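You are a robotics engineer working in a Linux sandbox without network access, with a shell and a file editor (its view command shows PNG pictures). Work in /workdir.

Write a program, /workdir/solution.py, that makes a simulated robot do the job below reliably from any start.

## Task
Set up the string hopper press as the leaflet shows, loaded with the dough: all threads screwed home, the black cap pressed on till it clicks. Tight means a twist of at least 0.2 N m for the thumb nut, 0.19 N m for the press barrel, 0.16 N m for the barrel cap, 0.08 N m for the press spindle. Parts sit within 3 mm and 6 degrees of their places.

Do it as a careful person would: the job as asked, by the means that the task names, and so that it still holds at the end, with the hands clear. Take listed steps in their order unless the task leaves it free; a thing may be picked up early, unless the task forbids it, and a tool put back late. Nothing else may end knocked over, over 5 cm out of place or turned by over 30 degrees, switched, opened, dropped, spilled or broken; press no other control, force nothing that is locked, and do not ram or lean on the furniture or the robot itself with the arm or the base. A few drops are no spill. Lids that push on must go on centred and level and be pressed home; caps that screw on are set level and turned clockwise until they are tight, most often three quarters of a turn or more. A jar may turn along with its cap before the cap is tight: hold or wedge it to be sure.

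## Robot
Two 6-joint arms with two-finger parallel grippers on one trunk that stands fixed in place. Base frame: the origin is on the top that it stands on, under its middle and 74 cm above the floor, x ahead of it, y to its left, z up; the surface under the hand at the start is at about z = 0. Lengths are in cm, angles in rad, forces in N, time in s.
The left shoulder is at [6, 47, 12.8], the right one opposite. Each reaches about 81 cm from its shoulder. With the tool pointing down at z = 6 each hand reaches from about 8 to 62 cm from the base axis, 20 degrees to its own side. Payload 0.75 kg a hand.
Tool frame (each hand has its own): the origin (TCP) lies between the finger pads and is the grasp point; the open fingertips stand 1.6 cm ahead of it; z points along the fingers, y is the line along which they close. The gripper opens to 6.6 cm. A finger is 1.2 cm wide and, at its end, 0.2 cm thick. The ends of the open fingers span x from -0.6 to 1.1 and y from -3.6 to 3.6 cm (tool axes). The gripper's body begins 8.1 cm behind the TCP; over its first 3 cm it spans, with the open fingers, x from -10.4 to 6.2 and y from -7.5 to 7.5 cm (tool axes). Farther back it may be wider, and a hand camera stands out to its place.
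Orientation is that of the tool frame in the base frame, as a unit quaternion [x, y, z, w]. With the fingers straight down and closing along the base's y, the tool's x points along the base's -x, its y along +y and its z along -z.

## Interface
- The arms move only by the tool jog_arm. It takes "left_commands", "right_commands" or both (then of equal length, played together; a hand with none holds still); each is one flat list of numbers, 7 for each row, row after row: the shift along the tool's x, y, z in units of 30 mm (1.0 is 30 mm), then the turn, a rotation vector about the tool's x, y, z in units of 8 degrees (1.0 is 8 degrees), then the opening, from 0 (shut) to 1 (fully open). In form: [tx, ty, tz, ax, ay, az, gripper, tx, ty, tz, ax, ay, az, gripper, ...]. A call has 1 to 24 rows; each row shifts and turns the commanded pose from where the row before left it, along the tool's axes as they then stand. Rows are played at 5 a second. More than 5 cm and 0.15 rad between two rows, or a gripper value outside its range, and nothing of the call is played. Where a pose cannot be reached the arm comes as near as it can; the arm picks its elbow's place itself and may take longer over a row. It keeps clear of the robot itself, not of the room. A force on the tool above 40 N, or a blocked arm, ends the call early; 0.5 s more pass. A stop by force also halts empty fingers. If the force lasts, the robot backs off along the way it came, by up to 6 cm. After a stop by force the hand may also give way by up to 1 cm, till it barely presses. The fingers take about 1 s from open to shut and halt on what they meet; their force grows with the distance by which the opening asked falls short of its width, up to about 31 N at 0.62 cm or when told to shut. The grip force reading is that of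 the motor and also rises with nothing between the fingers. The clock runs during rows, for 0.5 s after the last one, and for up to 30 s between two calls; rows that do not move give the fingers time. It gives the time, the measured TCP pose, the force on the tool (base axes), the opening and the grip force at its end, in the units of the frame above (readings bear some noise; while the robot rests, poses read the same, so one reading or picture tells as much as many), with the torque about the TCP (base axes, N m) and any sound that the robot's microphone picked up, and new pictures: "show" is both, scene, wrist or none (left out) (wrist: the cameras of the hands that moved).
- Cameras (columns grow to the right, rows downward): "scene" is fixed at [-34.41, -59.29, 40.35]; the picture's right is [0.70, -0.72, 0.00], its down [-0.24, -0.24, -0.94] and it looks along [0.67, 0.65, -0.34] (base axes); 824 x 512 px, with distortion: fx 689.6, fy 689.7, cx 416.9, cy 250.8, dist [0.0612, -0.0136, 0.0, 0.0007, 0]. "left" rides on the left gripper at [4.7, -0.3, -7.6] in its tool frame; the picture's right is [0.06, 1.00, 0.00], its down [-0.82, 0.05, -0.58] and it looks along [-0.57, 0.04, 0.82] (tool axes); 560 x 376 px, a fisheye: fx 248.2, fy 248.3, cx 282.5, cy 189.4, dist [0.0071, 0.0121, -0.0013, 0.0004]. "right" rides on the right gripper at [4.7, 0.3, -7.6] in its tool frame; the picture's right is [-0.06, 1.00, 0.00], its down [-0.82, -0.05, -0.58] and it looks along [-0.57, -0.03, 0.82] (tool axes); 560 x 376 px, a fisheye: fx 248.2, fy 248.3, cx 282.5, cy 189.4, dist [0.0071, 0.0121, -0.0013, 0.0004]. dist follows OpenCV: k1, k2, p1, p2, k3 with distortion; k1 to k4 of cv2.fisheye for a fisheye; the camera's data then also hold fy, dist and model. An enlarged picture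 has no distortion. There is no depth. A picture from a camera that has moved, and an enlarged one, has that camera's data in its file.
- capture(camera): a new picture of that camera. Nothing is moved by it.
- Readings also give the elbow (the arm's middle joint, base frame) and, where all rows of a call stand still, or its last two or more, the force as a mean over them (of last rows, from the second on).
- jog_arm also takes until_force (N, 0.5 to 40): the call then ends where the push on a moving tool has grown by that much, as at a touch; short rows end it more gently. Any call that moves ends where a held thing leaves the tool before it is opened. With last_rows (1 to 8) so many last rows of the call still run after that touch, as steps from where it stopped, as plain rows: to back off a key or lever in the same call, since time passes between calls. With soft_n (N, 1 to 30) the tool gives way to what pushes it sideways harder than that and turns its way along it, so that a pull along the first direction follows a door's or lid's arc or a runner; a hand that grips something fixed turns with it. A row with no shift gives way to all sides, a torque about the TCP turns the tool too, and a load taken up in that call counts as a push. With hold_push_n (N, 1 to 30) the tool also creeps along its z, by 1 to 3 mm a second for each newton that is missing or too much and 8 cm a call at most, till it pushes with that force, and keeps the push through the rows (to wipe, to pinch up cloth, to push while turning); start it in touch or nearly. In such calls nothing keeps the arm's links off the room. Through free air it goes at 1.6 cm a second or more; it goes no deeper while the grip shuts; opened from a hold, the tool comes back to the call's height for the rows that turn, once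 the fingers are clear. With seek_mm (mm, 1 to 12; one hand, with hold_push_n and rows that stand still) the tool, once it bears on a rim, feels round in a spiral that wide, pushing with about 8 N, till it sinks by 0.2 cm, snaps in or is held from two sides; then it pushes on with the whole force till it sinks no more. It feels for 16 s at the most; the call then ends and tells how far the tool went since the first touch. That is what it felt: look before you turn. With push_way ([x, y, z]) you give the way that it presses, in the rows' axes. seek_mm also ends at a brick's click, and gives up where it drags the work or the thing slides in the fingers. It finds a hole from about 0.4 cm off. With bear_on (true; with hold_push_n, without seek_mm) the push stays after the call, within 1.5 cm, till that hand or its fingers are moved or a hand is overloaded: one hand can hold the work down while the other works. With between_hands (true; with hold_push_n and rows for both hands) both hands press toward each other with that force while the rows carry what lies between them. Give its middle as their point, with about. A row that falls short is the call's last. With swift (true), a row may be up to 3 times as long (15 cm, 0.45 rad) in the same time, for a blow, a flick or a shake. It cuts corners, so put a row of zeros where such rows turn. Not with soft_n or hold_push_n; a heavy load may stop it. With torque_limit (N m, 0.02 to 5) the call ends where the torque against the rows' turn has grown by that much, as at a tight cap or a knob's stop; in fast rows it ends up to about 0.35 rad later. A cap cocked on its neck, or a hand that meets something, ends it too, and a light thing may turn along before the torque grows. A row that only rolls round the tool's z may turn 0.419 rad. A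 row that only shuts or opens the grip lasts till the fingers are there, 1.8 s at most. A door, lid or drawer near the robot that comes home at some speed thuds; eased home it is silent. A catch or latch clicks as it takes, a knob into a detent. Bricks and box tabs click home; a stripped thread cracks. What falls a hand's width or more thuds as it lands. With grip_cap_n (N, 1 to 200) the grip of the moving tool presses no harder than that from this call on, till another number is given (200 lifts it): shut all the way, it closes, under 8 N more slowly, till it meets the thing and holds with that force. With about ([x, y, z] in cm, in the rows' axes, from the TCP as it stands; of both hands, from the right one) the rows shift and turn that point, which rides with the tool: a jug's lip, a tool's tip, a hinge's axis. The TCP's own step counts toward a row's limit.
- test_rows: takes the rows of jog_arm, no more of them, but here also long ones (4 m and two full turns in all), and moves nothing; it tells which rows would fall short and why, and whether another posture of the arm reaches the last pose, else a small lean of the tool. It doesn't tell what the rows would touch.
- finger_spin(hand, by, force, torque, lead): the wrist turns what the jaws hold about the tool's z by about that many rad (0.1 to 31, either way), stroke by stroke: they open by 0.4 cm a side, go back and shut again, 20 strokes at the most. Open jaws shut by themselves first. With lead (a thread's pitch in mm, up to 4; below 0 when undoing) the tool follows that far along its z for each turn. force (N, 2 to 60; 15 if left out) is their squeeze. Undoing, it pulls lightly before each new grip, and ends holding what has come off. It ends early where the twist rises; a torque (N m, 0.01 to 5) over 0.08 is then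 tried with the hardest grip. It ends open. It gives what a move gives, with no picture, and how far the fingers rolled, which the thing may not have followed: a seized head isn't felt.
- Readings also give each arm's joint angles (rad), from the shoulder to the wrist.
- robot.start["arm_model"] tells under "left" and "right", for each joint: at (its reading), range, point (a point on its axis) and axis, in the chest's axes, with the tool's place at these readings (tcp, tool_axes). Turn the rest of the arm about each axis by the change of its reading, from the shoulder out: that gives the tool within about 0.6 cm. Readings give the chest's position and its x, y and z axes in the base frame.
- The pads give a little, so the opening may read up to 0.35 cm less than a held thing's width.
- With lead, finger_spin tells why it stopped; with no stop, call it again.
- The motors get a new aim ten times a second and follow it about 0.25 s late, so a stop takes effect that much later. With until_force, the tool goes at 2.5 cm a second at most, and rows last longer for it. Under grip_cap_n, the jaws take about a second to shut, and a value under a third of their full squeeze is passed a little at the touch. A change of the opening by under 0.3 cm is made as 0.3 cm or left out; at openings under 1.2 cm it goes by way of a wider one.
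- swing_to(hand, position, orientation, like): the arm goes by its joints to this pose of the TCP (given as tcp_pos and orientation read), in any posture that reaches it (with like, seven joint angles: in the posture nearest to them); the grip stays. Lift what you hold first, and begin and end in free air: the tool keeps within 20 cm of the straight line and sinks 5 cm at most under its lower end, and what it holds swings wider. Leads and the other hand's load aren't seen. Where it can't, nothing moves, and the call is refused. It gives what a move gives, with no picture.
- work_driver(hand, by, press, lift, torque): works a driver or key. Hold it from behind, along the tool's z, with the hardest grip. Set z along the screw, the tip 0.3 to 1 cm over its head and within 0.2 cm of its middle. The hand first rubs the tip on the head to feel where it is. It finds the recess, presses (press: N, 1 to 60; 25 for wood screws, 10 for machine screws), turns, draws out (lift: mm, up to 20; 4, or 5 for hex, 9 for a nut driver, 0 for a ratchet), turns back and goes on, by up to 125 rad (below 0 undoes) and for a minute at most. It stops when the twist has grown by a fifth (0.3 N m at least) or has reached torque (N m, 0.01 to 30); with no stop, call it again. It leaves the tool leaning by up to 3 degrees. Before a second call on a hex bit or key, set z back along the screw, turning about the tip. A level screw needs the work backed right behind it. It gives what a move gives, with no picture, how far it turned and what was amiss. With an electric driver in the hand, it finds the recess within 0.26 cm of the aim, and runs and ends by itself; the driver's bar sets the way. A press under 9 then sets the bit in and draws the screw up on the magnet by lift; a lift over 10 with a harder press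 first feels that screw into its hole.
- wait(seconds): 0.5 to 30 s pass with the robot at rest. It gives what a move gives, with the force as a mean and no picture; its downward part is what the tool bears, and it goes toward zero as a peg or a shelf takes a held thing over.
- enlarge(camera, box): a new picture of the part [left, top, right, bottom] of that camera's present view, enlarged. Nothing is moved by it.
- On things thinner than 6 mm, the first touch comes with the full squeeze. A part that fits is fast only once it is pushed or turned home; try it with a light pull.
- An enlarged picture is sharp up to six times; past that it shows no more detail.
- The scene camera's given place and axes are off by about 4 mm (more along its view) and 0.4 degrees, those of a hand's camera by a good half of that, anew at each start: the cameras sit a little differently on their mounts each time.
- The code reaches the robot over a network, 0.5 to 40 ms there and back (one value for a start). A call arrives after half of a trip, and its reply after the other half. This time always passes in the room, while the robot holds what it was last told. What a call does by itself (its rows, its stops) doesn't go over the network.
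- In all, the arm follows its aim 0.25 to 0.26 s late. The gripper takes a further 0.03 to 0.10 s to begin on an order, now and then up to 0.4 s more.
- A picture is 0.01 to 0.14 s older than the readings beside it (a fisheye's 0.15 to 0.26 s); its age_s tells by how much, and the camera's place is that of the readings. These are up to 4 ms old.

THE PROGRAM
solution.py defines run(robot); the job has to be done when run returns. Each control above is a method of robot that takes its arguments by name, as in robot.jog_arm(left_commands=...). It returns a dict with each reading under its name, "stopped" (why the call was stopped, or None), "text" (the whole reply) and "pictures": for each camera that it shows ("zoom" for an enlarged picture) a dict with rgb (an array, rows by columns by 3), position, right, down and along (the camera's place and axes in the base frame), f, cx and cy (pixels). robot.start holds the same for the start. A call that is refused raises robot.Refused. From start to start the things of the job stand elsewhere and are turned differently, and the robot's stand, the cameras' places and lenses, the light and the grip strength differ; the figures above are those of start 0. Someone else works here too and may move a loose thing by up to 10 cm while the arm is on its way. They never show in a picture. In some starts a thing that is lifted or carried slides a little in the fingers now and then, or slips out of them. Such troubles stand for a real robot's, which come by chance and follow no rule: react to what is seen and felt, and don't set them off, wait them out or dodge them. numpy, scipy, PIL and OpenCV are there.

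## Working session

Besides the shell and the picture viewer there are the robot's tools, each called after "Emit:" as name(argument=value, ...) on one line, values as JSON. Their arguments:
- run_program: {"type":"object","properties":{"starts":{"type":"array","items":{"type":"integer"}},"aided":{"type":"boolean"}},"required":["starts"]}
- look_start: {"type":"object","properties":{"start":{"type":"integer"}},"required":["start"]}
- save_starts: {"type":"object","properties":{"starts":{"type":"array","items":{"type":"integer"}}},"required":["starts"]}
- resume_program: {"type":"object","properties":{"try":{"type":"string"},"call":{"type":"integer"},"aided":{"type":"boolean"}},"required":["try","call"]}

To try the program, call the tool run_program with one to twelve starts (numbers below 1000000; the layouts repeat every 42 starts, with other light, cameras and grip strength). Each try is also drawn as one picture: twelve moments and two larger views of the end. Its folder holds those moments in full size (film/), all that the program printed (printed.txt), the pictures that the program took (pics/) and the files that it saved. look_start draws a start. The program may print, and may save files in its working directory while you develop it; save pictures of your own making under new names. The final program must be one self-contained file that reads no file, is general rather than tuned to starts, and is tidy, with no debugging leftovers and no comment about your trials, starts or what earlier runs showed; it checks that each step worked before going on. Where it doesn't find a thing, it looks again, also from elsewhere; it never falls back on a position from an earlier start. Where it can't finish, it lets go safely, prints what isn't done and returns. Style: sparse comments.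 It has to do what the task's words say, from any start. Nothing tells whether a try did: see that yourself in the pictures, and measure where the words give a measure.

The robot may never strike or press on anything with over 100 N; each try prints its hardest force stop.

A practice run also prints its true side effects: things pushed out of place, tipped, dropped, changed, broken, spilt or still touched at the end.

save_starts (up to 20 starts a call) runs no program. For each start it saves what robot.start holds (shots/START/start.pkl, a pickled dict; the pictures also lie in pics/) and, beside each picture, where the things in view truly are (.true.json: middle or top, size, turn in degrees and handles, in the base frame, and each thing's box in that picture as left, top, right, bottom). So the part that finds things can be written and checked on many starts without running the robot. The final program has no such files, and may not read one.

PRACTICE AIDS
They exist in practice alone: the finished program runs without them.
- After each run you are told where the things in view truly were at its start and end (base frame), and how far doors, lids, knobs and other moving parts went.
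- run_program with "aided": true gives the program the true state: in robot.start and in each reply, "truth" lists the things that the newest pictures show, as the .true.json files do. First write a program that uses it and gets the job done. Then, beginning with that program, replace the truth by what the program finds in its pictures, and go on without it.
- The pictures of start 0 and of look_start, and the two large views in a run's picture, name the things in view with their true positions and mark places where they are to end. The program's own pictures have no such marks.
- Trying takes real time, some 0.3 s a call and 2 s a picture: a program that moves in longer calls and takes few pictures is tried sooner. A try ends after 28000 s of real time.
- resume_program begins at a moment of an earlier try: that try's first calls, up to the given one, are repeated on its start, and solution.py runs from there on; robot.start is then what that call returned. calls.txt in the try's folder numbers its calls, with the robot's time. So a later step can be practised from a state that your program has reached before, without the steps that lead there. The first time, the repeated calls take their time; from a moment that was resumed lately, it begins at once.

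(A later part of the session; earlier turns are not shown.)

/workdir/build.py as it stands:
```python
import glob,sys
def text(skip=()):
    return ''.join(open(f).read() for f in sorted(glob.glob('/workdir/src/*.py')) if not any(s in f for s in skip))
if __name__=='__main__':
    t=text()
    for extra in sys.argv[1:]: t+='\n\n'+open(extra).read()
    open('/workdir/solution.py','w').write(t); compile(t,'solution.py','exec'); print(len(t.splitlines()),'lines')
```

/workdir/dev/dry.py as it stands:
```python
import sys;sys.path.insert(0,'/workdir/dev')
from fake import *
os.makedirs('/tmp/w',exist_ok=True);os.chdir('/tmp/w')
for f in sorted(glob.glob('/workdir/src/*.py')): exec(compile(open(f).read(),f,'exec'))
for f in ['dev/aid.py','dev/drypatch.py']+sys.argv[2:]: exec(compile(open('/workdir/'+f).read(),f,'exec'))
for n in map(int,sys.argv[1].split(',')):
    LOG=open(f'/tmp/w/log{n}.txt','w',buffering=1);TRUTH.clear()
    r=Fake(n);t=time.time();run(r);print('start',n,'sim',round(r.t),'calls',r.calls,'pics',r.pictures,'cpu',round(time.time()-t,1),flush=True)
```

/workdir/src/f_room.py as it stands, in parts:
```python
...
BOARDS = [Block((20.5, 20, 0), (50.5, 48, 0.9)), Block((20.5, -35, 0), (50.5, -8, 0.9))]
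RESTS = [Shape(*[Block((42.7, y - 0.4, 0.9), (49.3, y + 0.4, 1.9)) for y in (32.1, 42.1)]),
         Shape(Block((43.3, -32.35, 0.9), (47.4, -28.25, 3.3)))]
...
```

```bash
cd /workdir && cat src/h_hands.py src/i_base.py
```

```text
# ---------------------------------------------------------------- taking, setting down and screwing

Grip = namedtuple("Grip", "height leaning_height width past force")
GRIPS = {
    **{name: Grip(0.75, 0.7, 4.0, 0.4, 20) for name in [*NESTS, "steel disc"]},
    "saucer": Grip(1.68, 1.9, 0.12, 0.4, 31), "bridge": Grip(0.24, 0.24, 5.58, 0.6, 31),
    "nut": Grip(1.2, 1.2, 2.75, 0.85, 31), "dough": Grip(3.2, 2.8, 2.9, 1.0, 2.5), "barrel": Grip(7.5, 4.6, 4.8, 0.9, 31),
    "piston": Grip(2.4, 2.2, 1.38, 0.45, 31), "cap": Grip(2.6, 2.6, 2.57, 0.6, 31),
    "spindle": Grip(5.07, 5.07, 2.76, 0.7, 31), "wheel": Grip(1.2, 1.2, 2.61, 0.4, 31),
    "black cap": Grip(0.8, 0.8, 2.0, 0.45, 31),
}
Thread = namedtuple("Thread", "pitch length tight")
THREADS = {"nut": Thread(0.125, 0.77, 0.2), "barrel": Thread(0.2, 0.62, 0.19), "cap": Thread(0.2, 0.6, 0.16),
           "spindle": Thread(0.4, 2.05, 0.08)}
TIPS, PAD_MIDDLE, STROKE = 1.55, 0.36, 2.85
FLIP = np.diag([-1.0, 1, -1, 1])


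def grasps(kind, leans):
    """Tool frames in a part's own frame, and what speaks against each."""
    grip, frames, drawbacks = GRIPS[kind], [], []
    for lean in leans:
        place = shift(z=grip.leaning_height if abs(lean) > 20 else grip.height)
        if kind == "saucer":
            place = shift(0, 4.46) @ place @ spin(-15 * DEG, X)
        pad = shift(-0.07 if kind in THREADS and not lean else -PAD_MIDDLE, 0, grip.past - TIPS)
        for back in (0, min(0.5, grip.past - 0.1)):
            for half in (0, np.pi) if kind == "saucer" else (0,):
                for roll in (0, np.pi) if kind == "bridge" else np.arange(24) * np.pi / 12:
                    frames.append(spin(roll) @ place @ spin(lean * DEG, Y) @ FLIP @ spin(half) @ pad @ shift(z=-back))
                    drawbacks.append(abs(lean) / 15 + 2.5 * (back > 0))
    return np.array(frames), np.array(drawbacks)


def likenesses(kind):
    """The turns that leave a part looking the same."""
    folds = FOLDS[kind] if kind in FOLDS and kind != "spindle" else 24
    return np.array([spin(2 * np.pi * k / folds) for k in range(folds)])


def approach_gap(kind, leaving=False):
    return min(GRIPS[kind].width + (0.55 if leaving and kind == "piston" else 1.8 if kind == "dough" else 1.3), WIDEST)


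def in_line(thing):
    """Whether a roll of the wrist turns the load about its own axis."""
    middle = carry(thing.in_hand, (0, 0, GRIPS[thing.kind].height))
    return angle_between(thing.in_hand[:3, 2], -Z) < 3 * DEG and norm(middle[:2] - (0.07, 0)) < 0.3


class Hands:
    def __init__(self, room, eyes):
        self.room, self.eyes = room, eyes

    def costs(self, arm, poses, lift):
        """Joints and strain for tool poses that also have to be reached from `lift` cm above."""
        q, reached = arm.solve(poses)
        above = poses.copy()
        above[..., 2, 3] += lift
        high, also = arm.solve(above)
        good = reached & also & (abs(high - q).max(-1) < 0.8) & (poses[..., 2, 2] < -0.4) & (abs(poses[..., 2, 1]) < 0.75)
        return q, np.where(good, np.maximum(strain(q), strain(high)), np.inf)

    def room_for(self, arm, pose, kind, solids, links=True, leaving=False):
        """How clear the open hand stays on its way in to a pose."""
        q, reached = arm.solve([pose @ shift(z=-back) for back in (3.5, 1.2, 0)])
        if not reached.all():
            return -1
        space = self.room.clearance(arm, q, hand_balls(approach_gap(kind, leaving)), solids, 1.0, links).min()
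        if links and space > -0.25 and not (self.room.allowed(arm, q[:1], 0.7) and self.room.allowed(arm, q[1:], 0.7)):
            return -1
        return space

    def room_to_take(self, arm, thing, pose, grasp, solids):
        own = self.room_for(arm, pose @ grasp, thing.kind, thing.shape.placed(pose), False) + 0.3
        return own if own < 0 else min(own, self.room_for(arm, pose @ grasp, thing.kind, solids))

    def plan(self, thing, pose, goals, leans, lift):
        """The best arm and grasp for taking a thing that lies at a pose to one of the goals."""
        frames, drawbacks = grasps(thing.kind, leans)
        goals = (np.asarray(goals)[:, None] @ likenesses(thing.kind)).reshape(-1, 4, 4)
        options = []
        for arm in self.room.arms:
            taking = self.costs(arm, pose @ frames, 3.0)[1] + drawbacks
            for k in np.flatnonzero(np.isfinite(taking)):
                setting = self.costs(arm, goals @ frames[k], lift)[1]
                if np.isfinite(setting).any():
                    options.append((taking[k] + setting.min(), arm, frames[k], setting))
        there, best = self.room.solids([thing]), None
        for cost, arm, grasp, setting in sorted(options, key=lambda option: option[0]):
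            if best and cost > best[0]:
                break
            space = self.room_to_take(arm, thing, pose, grasp, there)
            for k in np.argsort(setting)[:12] if space > 0.05 else []:
                if np.isfinite(setting[k]) and self.room_for(arm, goals[k] @ grasp, thing.kind, there, True, True) > -0.1:
                    cost += setting[k] - setting.min() + 4 * max(0.6 - space, 0)
                    if not best or cost < best[0]:
                        best = cost, arm, grasp, goals[k]
                    break
        return best

    def ease(self, arm, thing, pose, lean, lift):
        """The least cost of holding a thing at a pose with one lean of the hand."""
        frames, drawbacks = grasps(thing.kind, [lean])
        costs, solids = self.costs(arm, pose @ frames, lift)[1] + drawbacks / 2, self.room.solids([thing])
        for k in np.argsort(costs):
            if np.isfinite(costs[k]) and self.room_to_take(arm, thing, pose, frames[k], solids) > 0.05:
                return costs[k]
        return np.inf

    def holds(self, arm, kind):
        return abs(arm.gap - GRIPS[kind].width) < (0.6 if kind == "dough" else 0.45) and arm.gap > 0.04 and not arm.slipped

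    def close(self, arm, thing):
        grip, held = GRIPS[thing.kind], inverse(arm.tool()) @ thing.pose
        arm.slipped = False
        arm.grip(0, grip.force, 2)
        if not self.holds(arm, thing.kind):
            arm.grip(approach_gap(thing.kind, True), rows=2)
            raise Trouble(f"the fingers missed the {thing.name}")
        if thing.kind != "saucer":
            held[1, 3] -= carry(held, (0, 0, grip.height))[1]
        thing.lose()
        arm.load, thing.in_hand = thing, held

    def take(self, arm, thing, grasp):
        """Measures the thing from just above it, closes the fingers on it and lifts it."""
        self.room.make_way(arm)
        arm.grip(max(approach_gap(thing.kind), 4.5), 200)
        for _ in range(3):
            before = thing.pose
            self.room.travel(arm, arm.solve(thing.pose @ grasp @ shift(z=-3.5))[0])
            arm.rest()
            self.eyes.loose_thing(arm, thing)
            grasp = grasp if thing.kind == "bridge" else unspun(thing.pose, before) @ grasp
            if norm(difference(thing.pose @ grasp, before @ grasp)[:3]) < 1.2:
                break
        goal = thing.pose @ grasp
        arm.opening = approach_gap(thing.kind) / WIDEST
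        arm.line(goal @ shift(z=-1.6))
        arm.settle(goal @ shift(z=-1.6), (0, 0, 1), 0.2, 0.5, 0.03, 4, goal[:3, 2])
        arm.line(goal @ shift(z=-0.1), 0.5)
        arm.settle(goal, (0, 0, 1), 0.06 if thing.kind in THREADS else 0.12, 0.1, 0.02, 10, goal[:3, 2])
        arm.rest()
        self.close(arm, thing)
        note("grip", arm, goal)
        arm.line(moved(arm.tool(), 3.0 * Z), 1.0)
        arm.rest()
        self.eyes.held_thing(arm)

    def placing(self, arm, goal, lift, wound=False):
        """Of all the turns of the load that look the same at the goal, the one the arm manages best."""
        thing, solids = arm.load, self.room.solids()
        poses = goal @ likenesses(thing.kind) @ inverse(thing.in_hand)
        q, cost = self.costs(arm, poses, lift)
        cost = cost + (abs(q[:, 5] + 2.5) if wound else norm((q - arm.q) * LEVERS, axis=1) / 100)
        space = np.array([self.room_for(arm, pose, thing.kind, solids, True, True) if np.isfinite(c) else -1
                          for pose, c in zip(poses, cost)])
        if space.max() < -0.25:
            raise Trouble(f"the {thing.name} cannot be set down as it is held")
        return likenesses(thing.kind)[np.argmin(np.where(space < -0.25, np.inf, cost - 4 * np.minimum(space, 0.6)))]

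    def lower(self, arm, goal, heights, across=0.05):
        """Brings the load down over its goal, lining it up at each of the heights."""
        back, foot = inverse(arm.load.in_hand), arm.load.in_hand[:3, 3]
        for height in heights:
            arm.line(moved(goal, height * Z) @ back, 0.6)
            arm.settle(moved(goal, height * Z) @ back, foot, across, 0.15, 0.012)

    def height_over(self, arm, goal):
        return (arm.tool() @ arm.load.in_hand)[2, 3] - goal[2, 3]

    def sink(self, arm, goal, slack):
        """Presses the load lightly into its place, stirring it where it sticks."""
        back, rock = inverse(arm.load.in_hand), 0.5 * (arm.load.kind == "wheel")
        for press, stir in ((0.05, 0), (0.3, 0), (0.3, 0.2), (0.4, 0.4)):
            depth = max(self.height_over(arm, goal) - 0.3, 0) if stir else 0
            path = [moved(goal, stir * heading(a) * (a < 7) + (depth - press) * Z) @ spin(rock * stir * np.sin(2 * a) * (a < 7)) @ back
                    for a in np.arange(10 if stir else 1) * 0.8]
            arm.follow(arm.solve(path)[0], 0.25)
            note("sink", arm, goal @ back, press)
            if self.height_over(arm, goal) < slack or arm.clicked:
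                break
        arm.rest()
        if self.height_over(arm, goal) > 0.5 and not arm.clicked:
            raise Trouble(f"the {arm.load.name} does not go in")

    def press(self, arm):
        """Pushes the load straight down, harder each time, until it clicks."""
        start = arm.tool()
        for depth in (0.3, 0.55, 0.8, 1.05):
            if not arm.clicked:
                arm.follow(arm.solve([moved(start, -depth * Z)])[0], 0.15)
                note("press", arm, start, depth)
        arm.rest()
        if not arm.clicked:
            raise Trouble(f"the {arm.load.name} does not click")

    def release(self, arm):
        thing = arm.load
        thing.pose, arm.load = arm.tool() @ thing.in_hand, None
        arm.grip(approach_gap(thing.kind, True), rows=2)

    def back_off(self, arm):
        arm.line(arm.tool() @ shift(z=-3.5), 0.8)
        arm.rest()

    def set_down(self, arm, goal, turn_it=True):
        thing = arm.load
        goal = goal @ self.placing(arm, goal, 3.0) if turn_it else goal
        self.room.travel(arm, arm.solve(moved(goal, 2.5 * Z) @ inverse(thing.in_hand))[0])
        arm.rest()
        if turn_it:
            self.eyes.held_thing(arm)
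        self.lower(arm, goal, [0.8], 0.3)
        arm.line(moved(goal, -0.2 * Z) @ inverse(thing.in_hand), 0.25)
        note("down", arm, goal @ inverse(thing.in_hand))
        arm.rest()
        self.release(arm)
        self.back_off(arm)

    def centre_on(self, arm, thing, axis):
        """Rolls the open hand back, sees the part from two sides on the way, and grips it on the roll axis."""
        grip, views = GRIPS[thing.kind], []
        pose = frame(axis, carry(thing.pose, (0, 0, grip.height))) @ shift(z=-grip.height)
        for roll in (np.pi - STROKE, -STROKE):
            arm.roll(roll - arm.q[5])
            views.append(self.eyes.close_up(arm, thing.shape, pose))
        others = self.eyes.cover([thing])
        fit = match(views, thing.shape, spins(thing.kind, pose), 0.2, (0.004, 0.004, 0.1), others)
        note("regrip", arm, fit, pose, views[-1], thing.shape, others)
        if fit.score < 0.2:
            raise Trouble(f"the {thing.name} is not seen between the fingers")
        thing.pose, tool = fit.pose, arm.tool()
        goal = frame(swing(tool[:3, 2], -axis[:, 2]) @ tool[:3, :3], carry(fit.pose, (0, 0, grip.height)))
        goal = goal @ shift(-0.07, 0, grip.past - TIPS)
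        if norm(difference(goal, tool)[:3]) > 0.8:
            arm.line(goal, 0.5)
        arm.settle(goal, (0, 0, 1), 0.06, 0.15, 0.015)
        note("centred", arm, goal)
        arm.rest()
        self.close(arm, thing)

    def stroke(self, arm, sink):
        """Turns the load clockwise as far as the wrist goes, bearing down on it; tells whether it got stiff."""
        for part in (0.5, 1.0):
            arm.follow(arm.solve([moved(arm.tool(), -sink / 2 * Z)])[0], 0.3)
            start = arm.q[5]
            stiff = arm.roll(part * (STROKE - start), 0.3, torque_limit=0.1)
            arm.load.turns += (arm.q[5] - start) / (2 * np.pi)
            note("stroke", arm, stiff)
            if stiff:
                return True
        return False

    def tighten(self, arm, tight):
        """Turns on in small steps; tells whether the twist passed `tight` with a margin."""
        twists = []
        while len(twists) < 12 and arm.q[5] < 3.0:
            arm.roll(0.025)
            twists.append(arm.twist)
            note("tighten", arm, len(twists))
            if np.mean(twists[-2:]) > 1.6 * tight + 0.12 and len(twists) > 1:
                break
        arm.roll(-max(twists[-1], 0) / 10)
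        return np.mean(sorted(twists)[-3:]) > tight + 0.03

    def screw(self, arm, thing, goal):
        """Screws a part that sits on its thread down until it is tight."""
        thread = THREADS[thing.kind]
        for _ in range(int(thread.length / thread.pitch * 1.3) + 6):
            if not arm.load:
                self.centre_on(arm, thing, goal[:3, :3])
            try:
                stiff = self.stroke(arm, thread.pitch) and arm.q[5] < 2.6
                deep = self.height_over(arm, goal) < 0.25 or thing.turns * thread.pitch > 0.7 * thread.length
                thing.tight = stiff and deep and self.tighten(arm, thread.tight)
                note("height", arm, self.height_over(arm, goal), thing.turns)
                arm.rest()
            finally:
                self.release(arm)
                thing.seat = inverse(self.room.base) @ thing.pose
            arm.sync()
            if thing.tight:
                return self.back_off(arm)
        raise Trouble(f"the {thing.name} does not get tight")


# ---------------------------------------------------------------- bringing the base within reach

DRAG_SPREAD = 12.0
RIM = np.concatenate(np.linspace(square(1), np.roll(square(1), -1, 0), 10, endpoint=False)) * (10.5, 9.4)


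def planar(pose):
    return np.array([[*pose[:2, 3], np.arctan2(pose[1, 0], pose[0, 0])]])


def spots(states, points):
    """Where points of the base lie for each state (x, y, yaw)."""
    c, s = np.cos(states[..., 2:]), np.sin(states[..., 2:])
    x, y = np.transpose(points)[:2]
    return np.stack([states[..., :1] + c * x - s * y, states[..., 1:2] + s * x + c * y], -1)


def dragged(states, posts, steps):
    """How the base slides and turns when a post is moved by a step; also the line of the pull."""
    lever = spots(states, [post[:2, 3] for post in POSTS])[np.arange(len(states)), posts] - states[:, :2]
    lever = lever[:, ::-1] * (-1, 1)
    swerve = (lever * steps).sum(1, keepdims=True) / (DRAG_SPREAD ** 2 + (lever ** 2).sum(1, keepdims=True))
    return states + np.c_[steps - swerve * lever, swerve], steps - swerve * lever


def awkwardness(room, states):
    """How hard it is for the arms to work at the press."""
    points = spots(states, [M[:2, 3] for M in [AXIS] + POSTS])
    left, right = (norm(points - arm.shoulder[:2], axis=-1) for arm in room.arms)
    over = lambda reach, most: np.maximum(reach - most, 0)
    return (2 * over(np.minimum(left[:, 0], right[:, 0]), 47.0) + 0.25 * over(right[:, 0], 48)
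            + 0.25 * over(left[:, 1:], 54).sum(1) + over(np.minimum(left, right), 54).sum(1))


def floor_plan(room, things):
    """A function that gives the distance from points on the table to the nearest obstacle."""
    cells = np.ones((400, 400), np.uint8)
    cell = lambda points: np.round((np.asarray(points)[..., :2] + (20, 50)) * 4).astype(np.int32)
    outlines = [circle(5.6), carry(room.anchor, [(54, -16, 0), (54, 29, 0), (70, 29, 0), (70, -16, 0)])]
    outlines += [carry(M, Shape(board).corners) for board, M in zip(BOARDS, room.boards)]
    outlines += [carry(thing.pose, surface_balls(thing.shape)[:, :3]) for thing in things]
    for points in outlines:
        cv2.fillConvexPoly(cells, cv2.convexHull(cell(points)), 0)
    distance = cv2.distanceTransform(cells, cv2.DIST_L2, 5) / 4
    return lambda points: distance[tuple(np.clip(cell(points), 0, 399).T[::-1])].T


def plan_pulls(room, banned):
    """Pulls (post, step) that slide the base to a good place; the first is unlike the banned ones."""
    space = floor_plan(room, [thing for thing in room.things.values() if thing.seat is None and thing.pose is not None])
    states = planar(room.base)
    tight = min(space(spots(states, RIM)).min() - 0.25, 0.9)
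    posts, ways = np.repeat([0, 1], 24), np.tile(circle(1.5), (2, 1))
    plans, spent = [[]], np.zeros(1)
    best = awkwardness(room, states)[0], []
    for _ in range(6):
        parent, action = np.divmod(np.arange(len(states) * 48), 48)
        now, cost, grown = states[parent], spent[parent] + 0.6, []
        for length in range(1, 9):
            now = dragged(now, posts[action], ways[action])[0]
            gap = space(spots(now, RIM)).min(1)
            cost = cost + 0.02 + 0.02 * length * np.maximum(2.0 - gap, 0) ** 2
            for post, step in banned if plans == [[]] else []:
                gap[(posts[action] == post) & (norm(ways[action] * length - step, axis=1) < 2.5)] = -1
            now, cost, parent, action = (a[gap > tight] for a in (now, cost, parent, action))
            grown.append((now, cost, parent, action, np.full(len(now), length)))
        now, cost, parent, action, length = (np.concatenate(column) for column in zip(*grown))
        if not len(now):
            break
        total = cost + awkwardness(room, now)
        order = np.argsort(total)
        order = order[np.sort(np.unique(np.round(now[order] / (1.5, 1.5, 0.15)), axis=0, return_index=True)[1])][:120]
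        plans = [plans[parent[k]] + [(posts[action[k]], ways[action[k]] * length[k])] for k in order]
        states, spent = now[order], cost[order]
        if total[order[0]] < best[0]:
            best = total[order[0]], plans[0]
    return best[1]


def hold_on_post(room, post, step):
    """An arm and its pose for a pull, with the fingers closing along the line of the pull; also that line."""
    line = unit(np.r_[dragged(planar(room.base), [post], step[None])[1][0], 0])
    step, solids, options = np.r_[step, 0], room.solids(), []
    grip = POSTS[post] @ shift(z=4.6)
    for arm in room.arms:
        for sign in (-1, 1):
            for lean in range(-45, 46, 15):
                axes = turn(line * lean * DEG) @ np.array([cross(sign * line, -Z), sign * line, -Z]).T
                pose = frame(axes, carry(room.base @ grip, (0, 0, 0))) @ shift(-PAD_MIDDLE, 0, -0.6)
                q, reached = arm.solve([pose, moved(pose, 6 * Z), moved(pose, 1.2 * step), moved(pose, step + 6 * Z)])
                if reached.all() and np.ptp(q, axis=0).max() < 1.5:
                    space = min(room.clearance(arm, q[:2], hand_balls(3.6), solids).min() + 0.5,
                                room.clearance(arm, q[2:], hand_balls(3.6), room.solids(["base"])).min())
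                    if space > 0.7:
                        options.append((strain(q).max() + abs(lean) / 30 + norm((q[1] - arm.q) * LEVERS) / 60, arm, pose))
    return (*min(options, key=lambda option: option[0])[1:], line) if options else None


def pull_post(room, eyes, post, step, arm, pose, line):
    relative, step = inverse(room.base) @ pose, np.r_[step, 0]
    room.make_way(arm)
    arm.grip(WIDEST)
    room.travel(arm, arm.solve(moved(pose, 6 * Z))[0])
    arm.rest()
    eyes.station(arm)
    pose = room.base @ relative
    arm.opening = 3.6 / WIDEST
    arm.line(moved(pose, 5.5 * Z))
    arm.line(pose, 1.0)
    arm.settle(pose, (0, 0, 1), 0.15, 0.4, 0.04, 5)
    arm.grip(0, 200, 2)
    eyes.base_lost = True
    start = arm.tool()[:3, 3]
    for _ in range(3):
        left = step - (arm.tool()[:3, 3] - start) * (1, 1, 0)
        if left @ unit(step) < 0.4 or arm.gap < 1.0:
            break
        arm.line(moved(pose, step + 1.5 * line + (left if _ else 0)), 0.8)
        note("pull", arm, moved(pose, step))
    arm.rest(2)
    done, state = (arm.tool()[:3, 3] - start)[None, :2], planar(room.base)
    arm.grip(3.6, rows=2)
    arm.line(moved(arm.tool(), 6 * Z), 1.2)
    for _ in range(8):
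        state = dragged(state, [post], done / 8)[0]
    room.set_base(shift(*state[0, :2]) @ spin(state[0, 2]))
    arm.grip(WIDEST)
    room.travel(arm, vantage(room, arm, carry(room.base, (0, 0, 3)), (2.5, 0, 14)))
    arm.rest()
    eyes.station(arm, 1.5)


def bring_base(room, eyes):
    """Slides the base by its posts to where an arm can work straight over the top of the press."""
    for _ in range(8):
        room.make_way(None)
        banned, hold = [], None
        while not hold:
            pulls = plan_pulls(room, banned)
            if not pulls or len(banned) > 30:
                return
            hold = hold_on_post(room, *pulls[0])
            banned.append(pulls[0])
        pull_post(room, eyes, *pulls[0], *hold)
```

```bash
cd /workdir && cat src/j_job.py; cat dev/aid.py
```

```text
# ---------------------------------------------------------------- the job

LEANS = (0, 15, -15, 30, -30, 45, -45, 55, -55)
ALL_LEANS = LEANS + (70, -70, 90, -90, 110, -110, 135, -135)
# a part's home (on the base, or on the spindle), what it goes onto, and the height and radius of that mouth
Step = namedtuple("Step", "name home mate entry radius")
STEPS = [
    *[Step(name, home, None, 0.3, 2.4) for name, home in NESTS.items()],
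    Step("saucer", AXIS @ shift(z=PLATE), None, 0.3, 4.0),
    Step("bridge", AXIS @ shift(z=POST_TOP), None, 2.0, 7.5),
    Step("first nut", POSTS[0] @ shift(z=7.48), None, 1.52, 0.8),
    Step("second nut", POSTS[1] @ shift(z=7.48), None, 1.52, 0.8),
    Step("steel disc", AXIS @ shift(z=7.91), "bridge", 0.5, 2.3),
    Step("dough", AXIS @ shift(z=8.19), "steel disc", 0.8, 2.0),
    Step("barrel", AXIS @ shift(z=7.48), "bridge", 0.93, 2.5),
    Step("piston", AXIS @ shift(z=12.99), "barrel", 3.03, 2.3),
    Step("cap", AXIS @ shift(z=14.9), "barrel", 1.12, 2.4),
    Step("spindle", AXIS @ shift(z=15.93), "cap", 2.3, 1.0),
    Step("wheel", shift(z=5.77), "spindle", 1.56, 1.2),
    Step("black cap", shift(z=7.35), "spindle", 0.95, 1.0),
]
OVERHEAD = {"barrel": 5.5, "wheel": 2.5}
CLICK_TRAVEL = 0.22


class Job:
    def __init__(self, robot):
        self.arms = []
        self.arms += [Arm(robot, hand, self.arms) for hand in ("left", "right")]
        self.room = Room(self.arms)
        self.eyes = Eyes(self.room)
        self.finder, self.hands = Finder(self.room, self.eyes), Hands(self.room, self.eyes)

    def study_base(self, arm):
        """Looks at the base from several sides to learn the arm's faults."""
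        room, eyes, views = self.room, self.eyes, []
        room.make_way(arm)
        for k in range(12):
            want = downward(2.4 * k, (0, 25, 40)[k % 3] * DEG, 1.7 * k)
            distance = (18, 12, 14, 22)[k % 4]
            q = vantage(room, arm, carry(room.base, (0, 0, 3)), (4.7 - 0.15 * distance, 0, distance), (0, 15, 30, 45),
                        lambda M: 6 * norm(M[:, :3, :3] - want, axis=(1, 2)), 2.5)
            if q is None or len(views) == 6:
                continue
            room.travel(arm, q)
            arm.rest()
            view, rough = arm.picture(), max(2.5 / (1 + len(views)) ** 1.5, 0.6)
            fit = match([view], BASE, [room.base], rough, 0.04 * rough)
            fit = refine([view], BASE, fit.pose, belief(fit.pose, 3, 0.15), 2)
            note("study", arm, fit, room.base)
            if fit.score > 0.45:
                views.append(view)
                eyes.sightings.add(view, fit)
                room.set_base(eyes.sightings.solve())
        if len(views) < 4:
            raise Trouble("the base is not seen well enough")
        return views

    def get_bearings(self):
        """Learns the faults of the arms, and where the base, the furniture and the parts are."""
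        room = self.room
        for arm in self.arms:
            room.make_way(None)
            if not any(arm.sight_fingers() for _ in self.finder.rolled(arm, arm.q, arm.q[5] + np.array([0, 1, -1, 2]))):
                raise Trouble(f"the {arm.hand} fingers are not seen")
        views = [arm.picture() for arm in self.arms]
        self.eyes.sightings = Sightings(self.arms)
        views += self.finder.find_base((33, 2), np.arange(40) * np.pi / 20)
        for arm in self.arms:
            views += self.study_base(arm)
        room.anchor = find_boards([view.arm.masked(view, view.q, view.gap) for view in views])
        room.boards = [room.anchor] * 2
        room.things = {step.name: Thing(step.name, "nut" if "nut" in step.name else step.name) for step in STEPS}
        self.finder.survey()
        room.unseen = []

    def free_spots(self, thing, R, spacing):
        """Poses with the axes R on the boards and the table, and how much room each has round it."""
        room, rim = self.room, (OUTLINES[thing.kind] - thing.shape.middle) @ R.T
        points = np.mgrid[8:52:spacing, -42:48:spacing, 0:1].reshape(3, -1).T
        reach = norm(rim[:, :2], axis=1).max()
        edges = Shape(*zip(BOARDS, room.boards)).distance(points + 0.45 * Z, 12.0)
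        inset = np.array([reach + 0.8, reach + 0.8, -1])
        inside = Shape(*[(Block(b.low + inset, b.high - inset), M) for b, M in zip(BOARDS, room.boards)]).distance(points) < 0
        points[inside, 2] = 0.9
        others = Shape(*room.fixed(), *room.rests(), *room.loose([thing]))
        space = others.distance(points + 0.5 * Z, 15.0) - reach
        good = (inside | (edges > reach + 0.8)) & (space > 1.5)
        origins = points[good] - rim[:, 2].min() * Z - R @ thing.shape.middle
        return np.reshape([frame(R, origin) for origin in origins], (-1, 4, 4)), np.minimum(space[good], 5.0)

    def relay(self, thing, goal, leans, lift):
        """Stands or lays a thing down where an arm can take it on to its goal."""
        hands, resting = self.hands, LOOKS[thing.kind].resting
        found = [self.free_spots(thing, np.eye(3), 2.0)] if 0 in resting else []
        found += [self.free_spots(thing, about_z(a) @ about_y(slant * DEG), 4.0)
                  for slant in resting if 45 < slant < 100 for a in np.arange(12) * np.pi / 6]
        spots, space = (np.concatenate(column) for column in zip(*found))
        balls, floor = hand_balls(approach_gap(thing.kind)), floor_height(self.room, spots[:, :3] @ np.r_[thing.shape.middle, 1])[0]
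        first, second = np.full((2, len(spots)), 40.0)
        for arm in self.arms:
            for lean in ALL_LEANS:
                taking = hands.ease(arm, thing, thing.pose, lean, 3.0)
                ending = hands.ease(arm, thing, goal, lean, lift) if lean in leans else np.inf
                if np.isfinite(min(taking, ending)):
                    poses = spots[:, None] @ grasps(thing.kind, [lean])[0][::3]
                    lowest = poses[..., 2, 3] + (poses[..., 2, :3] @ balls[:, :3].T - balls[:, 3]).min(-1)
                    there = np.where(lowest > floor[:, None] + 0.1, hands.costs(arm, poses, 3.0)[1], np.inf).min(1)
                    first, second = np.minimum(first, taking + there), np.minimum(second, ending + there)
        cost = 2 * first + second - space + 2 * (spots[:, 2, 2] < 0.9) + norm(spots[:, :3, 3] - thing.middle(), axis=1) / 20
        plans = []
        for _ in range(25):
            spot = spots[cost.argmin()]
            cost += 2 * (norm(spots[:, :3, 3] - spot[:3, 3], axis=1) < 7) * (spots[:, :3, 2] @ spot[:3, 2] > 0.8)
            plan = hands.plan(thing, thing.pose, [spot], ALL_LEANS, 3.0)
            if plan and hands.plan(thing, spot, [goal], leans, lift):
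                plans = [plan]
                break
            plans += [plan] if plan else []
        if not plans:
            raise Trouble(f"no arm can take the {thing.name}")
        _, arm, grasp, spot = plans[0]
        note("relay", arm, spot[:3, 3], spot[:3, 2])
        hands.take(arm, thing, grasp)
        hands.set_down(arm, spot)

    def put_aside(self, arm):
        """Lays a badly held load down on a free spot."""
        thing, solids = arm.load, self.room.solids()
        held = (arm.tool() @ thing.in_hand)[:3, :3]
        for drop in (0, 0.5, 1.2):
            for R in (swing(held[:, 2], Z) @ held, held, (FLIP @ thing.in_hand)[:3, :3]):
                found = [self.free_spots(thing, about_z(a) @ R, 4.0) for a in np.arange(8) * np.pi / 4]
                spots, space = (np.concatenate(column) for column in zip(*found))
                spots[:, 2, 3] += drop
                poses = spots @ inverse(thing.in_hand)
                cost = self.hands.costs(arm, poses, 3.0)[1] - space + norm(poses[:, :3, 3] - arm.tool()[:3, 3], axis=1) / 15
                for k in np.argsort(cost)[:40]:
                    if np.isfinite(cost[k]) and self.hands.room_for(arm, poses[k], thing.kind, solids) > 0.05:
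                        return self.hands.set_down(arm, spots[k], False)
        raise Trouble(f"there is no place to put the {thing.name} down")

    def home(self, step):
        return self.room.things["spindle"].seat @ step.home if step.mate == "spindle" else step.home

    def fetch(self, thing, step):
        """Gets a part into the hand that can put it in its place."""
        lift = OVERHEAD.get(step.name, step.entry) + 2.0
        leans = LEANS[:1] if thing.kind == "nut" else LEANS[:5] if step.mate == "spindle" else LEANS
        for _ in range(4):
            self.finder.locate(thing)
            goal, poses = self.room.base @ self.home(step), [thing.pose]
            if thing.kind == "dough":
                poses.append(turned(thing.pose, np.pi * thing.pose[:3, 0], thing.shape.middle))
                poses.sort(key=tilt)
            for some in ([0], leans):
                for thing.pose in poses:
                    plan = self.hands.plan(thing, thing.pose, [goal], some, lift)
                    if plan:
                        self.hands.take(plan[1], thing, plan[2])
                        return plan[1]
            thing.pose = poses[0]
            self.relay(thing, goal, leans, lift)
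        raise Trouble(f"the {thing.name} could not be brought to the press")

    def line_up(self, arm, step):
        """Holds the load just over the mouth of its seat; returns its home on the base and in the room."""
        room, eyes, hands, thing = self.room, self.eyes, self.hands, arm.load
        room.make_way(arm)
        top, seat = OVERHEAD.get(step.name, step.entry), self.home(step)
        seat = seat @ hands.placing(arm, room.base @ seat, top + 2.0, thing.kind in THREADS and in_line(thing))
        mouth = seat @ shift(z=step.entry)
        points = carry(room.base @ mouth, np.c_[circle(step.radius), np.zeros(24)])
        room.travel(arm, eyes.outlook(arm, room.base @ seat @ shift(z=top + 2.0) @ inverse(thing.in_hand), points))
        arm.rest()
        eyes.station(arm)
        goal = eyes.mate(arm, room.things.get(step.mate), mouth[:3, 3], max(step.radius + 1.5, 4.0)) @ seat
        eyes.held_thing(arm)
        room.travel(arm, arm.solve(moved(goal, (top + 1.5) * Z) @ inverse(thing.in_hand))[0], 1.5)
        hands.lower(arm, goal, [top + 0.25], 0.05 if top == step.entry else 0.1)
        return seat, goal

    def insert(self, arm, step, doubt):
        """Puts the load in its place; where it is held in line with its thread, screws it on at once."""
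        hands, thing, thread = self.hands, arm.load, THREADS.get(arm.load.kind)
        seat, goal = self.line_up(arm, step)
        if doubt < 3:
            self.eyes.check_hold(arm)
        if step.name in OVERHEAD:
            hands.lower(arm, goal, np.arange(OVERHEAD[step.name] - 1.5, step.entry + 1, -1.5), 0.1)
            hands.lower(arm, goal, [step.entry + 0.25])
        short = thread.length if thread else CLICK_TRAVEL * (thing.kind == "black cap")
        if step.entry - short > 1.0:
            hands.lower(arm, goal, [step.entry - 0.6], 0.1)
        arm.clicked, thing.turns = False, 0.0
        try:
            hands.sink(arm, moved(goal, short * Z), 0.2 if step.entry - short < 0.6 else 0.35)
            if thing.kind == "black cap":
                hands.press(arm)
        except Trouble:
            if not (thing.kind == "black cap" and arm.clicked):
                raise
        if thread and in_line(thing):
            return hands.screw(arm, thing, goal)
        hands.release(arm)
        thing.seat = seat @ shift(z=short * bool(thread))
        hands.back_off(arm)

    def turn_home(self, step):
        """Puts an open hand straight over a part that sits on its thread, and screws it down."""
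        room, thing, options = self.room, self.room.things[step.name], []
        poses = righted(thing.pose) @ grasps(thing.kind, [0])[0][:24]
        for arm in self.arms:
            q, cost = self.hands.costs(arm, poses, 3.5)
            options += [(c + abs(joints[5] - np.pi + STROKE), arm, pose) for joints, c, pose in zip(q, cost, poses)]
        cost, arm, pose = min(options, key=lambda option: option[0])
        if not np.isfinite(cost):
            raise Trouble(f"no arm can turn the {thing.name}")
        room.make_way(arm)
        arm.grip(approach_gap(thing.kind), 200)
        room.travel(arm, arm.solve(pose @ shift(z=-2.5))[0])
        arm.rest()
        self.eyes.station(arm)
        self.hands.screw(arm, thing, room.base @ step.home)

    def misfit(self, step, home, seat):
        """How far a part is from sitting right, as a share of what is allowed."""
        thing = self.room.things[step.name]
        off, yaw = carry(inverse(home) @ seat, thing.shape.middle) - thing.shape.middle, turn_vector(unspun(home, seat))[2]
        yaw = wrap(yaw, 2 * np.pi / FOLDS[thing.kind]) if thing.kind in FOLDS and thing.kind != "spindle" else 0
        faults = (norm(off[:2]) / (0.25 if step.entry < 0.9 else 0.5), abs(off[2]) / (0.45 if step.entry > 0.9 else 0.3),
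                  tilt(seat) / (4.5 * DEG), abs(yaw) / ((12 if thing.kind == "wheel" else 4) * DEG))
        note("verify", self.arms[0], np.array(faults), off)
        return max(faults)

    def verify(self, step, doubt, short=0.0):
        """Checks by eye that a part sits at its home, or `short` of it; else it counts as loose again."""
        room, thing = self.room, self.room.things[step.name]
        home = self.home(step) @ shift(z=short)
        thing.seat = home @ unspun(home, thing.seat)
        room.set_base(room.base)
        seen = lambda fit: fit.score > 0.27
        right = lambda fit: seen(fit) and self.misfit(step, home, fit.pose) < 1 + 0.15 * doubt
        fits = [self.eyes.seat_of(arm, thing) for arm in self.arms if norm(arm.tool()[:3, 3] - thing.middle()) < 10]
        if not any(map(right, fits)):
            arm, q = self.finder.over(thing.middle(), thing.shape.radius + 4)
            rolls = wrap(q[5] + np.array([0, 2.1, -2.1])) * 0.93 if arm else []
            fits += [self.eyes.seat_of(arm, thing) for _ in self.finder.rolled(arm, q, sorted(rolls))]
        fit = max(fits, key=lambda fit: fit.score + 0.05 * right(fit), default=Fit(home))
        if right(fit) or thing.tight and not seen(fit):
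            thing.seat = home @ unspun(home, fit.pose)
            return room.set_base(room.base)
        thing.pose, thing.tight = room.base @ (fit.pose if seen(fit) else home), False
        thing.seat = inverse(room.base) @ thing.pose if thing.turns > 1 else None
        raise Trouble(f"the {thing.name} does not sit right")

    def recover(self, worn):
        """Gets the hands out of tight places, sorts out what they hold, and finds the base if it has gone."""
        for arm in self.arms:
            if arm.load and not self.hands.holds(arm, arm.load.kind):
                arm.load.lose(arm.tool()[:3, 3])
                arm.load = None
            if not arm.load and arm.gap < 3.5 and arm.opening == 0:
                arm.grip(3.6, 200, 2)
            self.room.withdraw(arm)
            if arm.load and not worn:
                try:
                    arm.rest()
                    self.eyes.held_thing(arm)
                except Trouble:
                    worn = True
            if arm.load and worn:
                self.put_aside(arm)
        if self.eyes.base_lost:
            self.finder.find_base(self.room.base[:2, 3], planar(self.room.base)[0, 2] + np.arange(-5, 6) * 0.15)

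    def attempt(self, step, doubt):
        thing = self.room.things[step.name]
        if thing.seat is None:
            holder = next((arm for arm in self.arms if arm.load), None)
            self.insert(holder or self.fetch(thing, step), step, doubt)
        if thing.kind in THREADS and not thing.tight:
            if thing.turns < 0.5:
                self.verify(step, doubt, THREADS[thing.kind].length)
            self.turn_home(step)
        self.verify(step, doubt)

    def persist(self, action, tries):
        """Tries an action again after each trouble; a load that has failed twice is taken anew."""
        failures = 0
        for doubt in range(tries):
            try:
                if doubt:
                    self.recover(failures > 1)
                    failures *= any(arm.load for arm in self.arms)
                return action(doubt)
            except Trouble as trouble:
                note("TROUBLE", self.arms[0], str(trouble))
                failures += any(arm.load is not None for arm in self.arms)
                if doubt == tries - 1:
                    raise

    def finish(self):
        """Puts down whatever is still held and takes the hands away."""
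        for action in (lambda: self.recover(True), lambda: self.room.make_way(None)):
            try:
                action()
            except Trouble as trouble:
                print("While clearing away:", trouble)


def run(robot):
    job, left = Job(robot), list(STEPS)
    try:
        job.persist(lambda doubt: job.get_bearings(), 3)
        job.persist(lambda doubt: bring_base(job.room, job.eyes), 4)
        while left:
            job.persist(lambda doubt: job.attempt(left[0], doubt), 8)
            left.pop(0)
        print("The press is set up.")
    except Trouble as trouble:
        print(f"Stopped: {trouble}. Not in place:", ", ".join(step.name for step in left))
    job.finish()
# ---- development aids (never part of the final file)
import pickle, time, sys, traceback, resource
KINDS={"steel saucer":"saucer","press bridge":"bridge","steel disc":"steel disc","star disc":"star disc","ribbon disc":"ribbon disc","noodle disc":"noodle disc",
 "dough roll":"dough","press piston":"piston","hand wheel":"wheel","thumb nut":"nut","press barrel":"barrel","barrel cap":"cap","press spindle":"spindle","wheel cap":"black cap","press base":"base"}
LOG=open('log.txt','w',buffering=1);np.set_printoptions(precision=2,suppress=True,linewidth=250)
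NOW=dict(t=0,n=0,job=None);TRUTH={};DUMP=True
def log(*a): print('%5.0f #%d'%(NOW['t'],NOW['n']),*a,file=LOG)
def take_truth(T):
    for t in T or []:
        k=KINDS.get(t['name'])
        if k=='nut':
            L=TRUTH.setdefault(k,[]);d=[norm(np.subtract(u['centre'],t['centre'])) for u in L]
            if len(L)<2 and min(d+[9])>1: L.append(t)
            else: L[int(np.argmin(d))]=t
        elif k: TRUTH[k]=[t]
def versus(kind,pose):
    if kind not in TRUTH: return ''
    m=carry(pose,SHAPES[kind].middle if kind!='base' else (0,0,4.5));t=min(TRUTH[kind],key=lambda t:norm(m-t['centre']))
    y=''
    if (kind in FOLDS or kind=='base') and t['tilt']<3: y=' dyaw %.0f'%wrap(np.arctan2(pose[1,0],pose[0,0])/DEG-t['yaw'],360/FOLDS.get(kind,1))
    return 'ERR %s tilt %.0f/%d%s'%(m-t['centre'],tilt(pose)/DEG,t['tilt'],y)
_call=Arm.call
def _logged(self,name,**k):
    r=_call(self,name,**k);NOW['n']+=1;NOW['t']=r.get('time_s',NOW['t']);take_truth(r.get('truth'))
    t=r['text']
    if NOW['t']-NOW.setdefault('t0',NOW['t'])>CAP: raise RuntimeError('time cap')
    if name=='test_rows': NOW['tests']=NOW.get('tests',0)+1
    if r['stopped'] and 'torque grew' not in r['stopped'] or 'as far as' in t or 'heard' in t: log('  !!',(r['stopped'] or '')[:90],[l for l in t.split('\n') if l.startswith('heard') or 'as far' in l])
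    return r
Arm.call=_logged
def dstr(A,B,axes=None):
    d=difference(A,B);R=np.eye(3) if axes is None else axes[:3,:3];return '%s %s'%(d[:3]@R,(d[3:]@R/DEG).round(1))
def bare_view(v):
    d=dict(v.__dict__);d['arm']=v.arm.hand;return d
def note(what,arm,*a):
    if what=='found':
        for kind,pose,value in a[0]: log('found',kind,'%.2f'%value,carry(pose,SHAPES[kind].middle).round(),versus(kind,pose))
        if DUMP and a[1]:
            room=NOW['job'].room;W={id(p.wide):bare_view(p.wide) for p,_ in a[1]}
            pickle.dump(dict(anchor=room.anchor,boards=room.boards,base=room.base,truth=TRUTH,lost=[t.kind for t in NOW['job'].finder.lost()]+[k for k,_,_ in a[0]],wides=W,
               looks=[(id(p.wide),tuple(p)[1:],bare_view(v)) for p,v in a[1]]),open('looks_%04d.pkl'%NOW['n'],'wb'))
        log('looks',len(a[1]),'cpu %.0f'%time.process_time())
    elif what=='TROUBLE': log('TROUBLE',a[0][:110])
    elif what in('relay','verify'): log(what,arm.hand[0],*a)
    elif isinstance(a[0],Fit):
        kind=what.replace('study ','').replace('seat ','').replace('first ','').replace('second ','');kind='base' if kind in('station','study') else kind
        log(what,arm.hand[0],'%.2f n%d'%(a[0].score,a[0].count),dstr(a[0].pose,a[1],arm.tool() if what.startswith('held') else None),versus(kind,a[0].pose))
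        if len(a)>2:
            im=a[2].rgb.copy();im[a[2].free==0]//=2
            for P,c in((a[1],(255,0,255)),(a[0].pose,(0,255,0))):
                for u in outline(a[2],a[3],P,7.,*a[4:5])[1]: cv2.circle(im,tuple(int(x*16) for x in u),14,c,-1,cv2.LINE_AA,4)
            cv2.putText(im,'%d %s %.2f'%(NOW['n'],what,a[0].score),(4,22),0,.8,(255,255,255),2)
            f='fit_%04d.jpg'%NOW['n'];cv2.imwrite(f.replace('.jpg','b.jpg') if os.path.exists(f) else f,im[...,::-1])
            if DUMP and what!='mate': pickle.dump(dict(what=what,pose=a[0].pose,guess=a[1],tool=arm.tool(),truth=TRUTH.get(kind),view=bare_view(a[2]),views=[bare_view(v) for v in a[5]] if len(a)>5 else None),open('fit_%04d.pkl'%NOW['n'],'wb'))
    elif not isinstance(a[0],np.ndarray): log(what,np.array(a,float),'z %.2f q5 %.2f T %.2f gap %.2f sq %.0f'%(arm.tool()[2,3],arm.q[5],arm.twist,arm.gap,arm.squeeze),arm.force.round())
    else: log(what,arm.hand[0],'off',dstr(arm.tool(),a[0]),'gap %.2f sq %.1f F'%(arm.gap,arm.squeeze),arm.force.round(),*a[1:])
class Proxy:
    def __init__(s,r,start=None): s.r=r;s.Refused=r.Refused;s.start=start or r.start
    def __getattr__(s,n): return getattr(s.r,n)
def save(job,tag):
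    S=dict(n=NOW['n'],base=job.room.base,anchor=job.room.anchor,boards=job.room.boards,things={n:{k:v for k,v in t.__dict__.items() if k!='shape'} for n,t in job.room.things.items()},
      arms=[dict(bracket=a.bracket,faults=a.faults,aim=a.aim,drift=a.drift,synced=a.synced,opening=a.opening,load=a.load and a.load.name,q=a.q,gap=a.gap) for a in job.arms],start=job.first)
    pickle.dump(S,open('state_%s.pkl'%tag.replace(' ','_'),'wb'));log('SAVED',tag,'tests',NOW.get('tests'),'cpu %.0f rss %d'%(time.process_time(),resource.getrusage(0).ru_maxrss/1e3))
def restore(robot,run,tag):
    S=pickle.load(open(f'/workdir/runs/{run}/state_{tag.replace(" ","_")}.pkl','rb'))
    job=Job(Proxy(robot,S['start']));job.first=S['start'];room=job.room;room.base,room.anchor,room.unseen=S['base'],S['anchor'],[];room.boards=S.get('boards',[S['anchor']]*2);NOW['n']=S['n']
    for n,d in S['things'].items(): t=room.things[n]=Thing(n,d['kind']);t.__dict__.update(d)
    for a,d in zip(job.arms,S['arms']):
        a.__dict__.update(d);a.load=room.things.get(d['load'])
        if type(robot).__name__=='Fake': robot.k[a.hand].q=a.q;robot.put(a.hand,a.bare(a.aim)[0]);robot.state[a.hand+'_finger_gap']=a.gap
        else: a.read(robot.start)
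    return job
CAP=2700;RESUME=None;UNTIL=None;SKIP=()
def run(robot):
    try:
        left=[s for s in STEPS if s.name not in SKIP];take_truth(robot.start.get('truth'))
        if RESUME:
            NOW['job']=job=restore(robot,*RESUME);left=left[[s.name for s in left].index(RESUME[1]) if RESUME[1]!='base' else 0:]
        else:
            NOW['job']=job=Job(robot);job.first=dict(robot.start)
            job.persist(lambda doubt: job.get_bearings(), 3)
            log('anchor',job.room.anchor[:2,3],'yaw %.1f'%(job.room.anchor[1,0]/DEG),'bridge',[t['centre'] for t in TRUTH.get('bridge',[])],'lost',[t.name for t in job.finder.lost()]);save(job,'base')
        if UNTIL=='base': return
        try:
            if not RESUME or RESUME[1]=='base': job.persist(lambda doubt: bring_base(job.room,job.eyes), 4)
            while left and left[0].name!=UNTIL:
                log('=====',left[0].name);save(job,left[0].name)
                job.persist(lambda doubt: job.attempt(left[0], doubt), 8);left.pop(0)
            log('DONE')
        except Trouble as e: log('GAVE UP',e);print('gave up',left[0].name)
        job.finish()
    except Exception: log(traceback.format_exc());print('crash')
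```

```bash
cd /workdir && sed -i 's/for y in (32.1, 42.1)/for y in (32.6, 42.6)/' src/f_room.py && cat dev/drypatch.py | head -70; cat dev/all.sh; (time python dev/dry.py 3,4) 2>&1 | tail -20
```

```text
DUMP=False
def match(views,shape,guesses,*a,**k): return Fit(guesses[0],.9,200,np.eye(6)*100)
def refine(views,shape,pose,*a,**k): return Fit(pose,.9,200,np.eye(6)*100)
_note=note
def note(what,arm,*a):
    if what in('TROUBLE','relay'): _note(what,arm,*a)
Arm.sight_fingers=lambda s:True
Sightings.add=lambda s,v,f,anew=False:setattr(s,'last',f.pose)
Sightings.solve=lambda s:s.last
def true_pose(t):
    k=KINDS[t['name']];R=turn(Z*t['yaw']*DEG)
    if k=='base': return frame(R,[*t['centre'][:2],0])
    c=np.array(t['centre'],float)
    if t['tilt']>45: return frame(R@turn(X*t['tilt']*DEG),c-R@turn(X*t['tilt']*DEG)@SHAPES[k].middle)
    return frame(R,c-R@SHAPES[k].middle)
def _fb(s,near,yaws): s.room.set_base(true_pose(TRUTH['base'][0]));return []
Finder.find_base=_fb
def find_boards(views): return shift(*np.round((np.array(TRUTH['bridge'][0]['centre'][:2])-(46,37.5))/5)*5)
def _survey(s):
    for t in s.room.things.values():
        L=TRUTH.get(t.kind)
        if L: t.pose=true_pose(L[-1 if 'second' in t.name else 0]) if len(L)>('second' in t.name) else None
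        if t.pose is None: t.pose=s.room.anchor@shift(30+5*('second' in t.name),30,.9);log('invented',t.name)
    for p in carry(s.room.anchor,np.c_[s.STATIONS,np.zeros(len(s.STATIONS))])[:4]:
        arm,q=s.over(p,26)
        n=len(list(s.rolled(arm,q,np.array([2.1,0,-2.1])*np.sign(arm.q[5])))) if arm else 0
        if n<3: log('station',p,'rolls',n)
Finder.survey=_survey
def polish(views,shape,fit,*a): return fit
CAP=1e9
def proposals(views,*a):
    if len(views)<2: log('study views',len(views))
    return []
def _look(s,t):
    if t.pose is None: raise Trouble('lost')
Finder.look_for=_look
_g=Arm.grip
def _grip(s,gap,force=None,rows=1):
    if gap==0:
        p=s.tool()[:3,3];t=min([t for t in NOW['job'].room.things.values() if t.pose is not None],key=lambda t:norm(carry(t.pose,(0,0,GRIPS[t.kind].height))-p)-4.4*(t.kind=='saucer' and t.seat is None));gap=GRIPS[t.kind].width if force!=200 else 1.6
    return _g(s,gap,force,rows)
Arm.grip=_grip
def _stroke(s,arm,sink):
    arm.roll(1-arm.q[5]);arm.line(moved(arm.tool(),-THREADS[arm.load.kind].length*Z));arm.load.turns+=20;return True
Hands.stroke=_stroke
Hands.tighten=lambda s,arm,t:True
Hands.press=lambda s,arm:None
cd /workdir; L=${1:-0,1,2,3,4,5,6,7,8,9}; M=${2:-10,11,12,13,14,15,16,17,18,19}
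python dev/dry.py $L > /tmp/d1.txt & python dev/dry.py $M > /tmp/d2.txt; wait
for n in $(echo $L,$M | tr , ' '); do grep -E -B1 "relay|TROUBLE|GAVE|Error|invented|station|study views" /tmp/w/log$n.txt | grep -v "^--" | sed "s/^ *[0-9]* #[0-9]* //; s/ cpu.*//; s/SAVED //" | cut -c1-70 | uniq | head -7 | tr '\n' '|' | sed "s/^./$n: &/; s/|$/\n/"; done
start 3 sim 954 calls 850 pics 173 cpu 6.9
start 4 sim 1069 calls 1063 pics 190 cpu 10.8

real	0m18.135s
user	0m17.499s
sys	0m0.612s
```

```bash
cd /workdir && grep -E "TROUBLE|GAVE|Error|DONE" /tmp/w/log3.txt /tmp/w/log4.txt; python build.py dev/aid.py dev/cfg.py
```

```text
/tmp/w/log3.txt:  946 #848 DONE
/tmp/w/log4.txt: 1064 #1912 DONE
2576 lines
```

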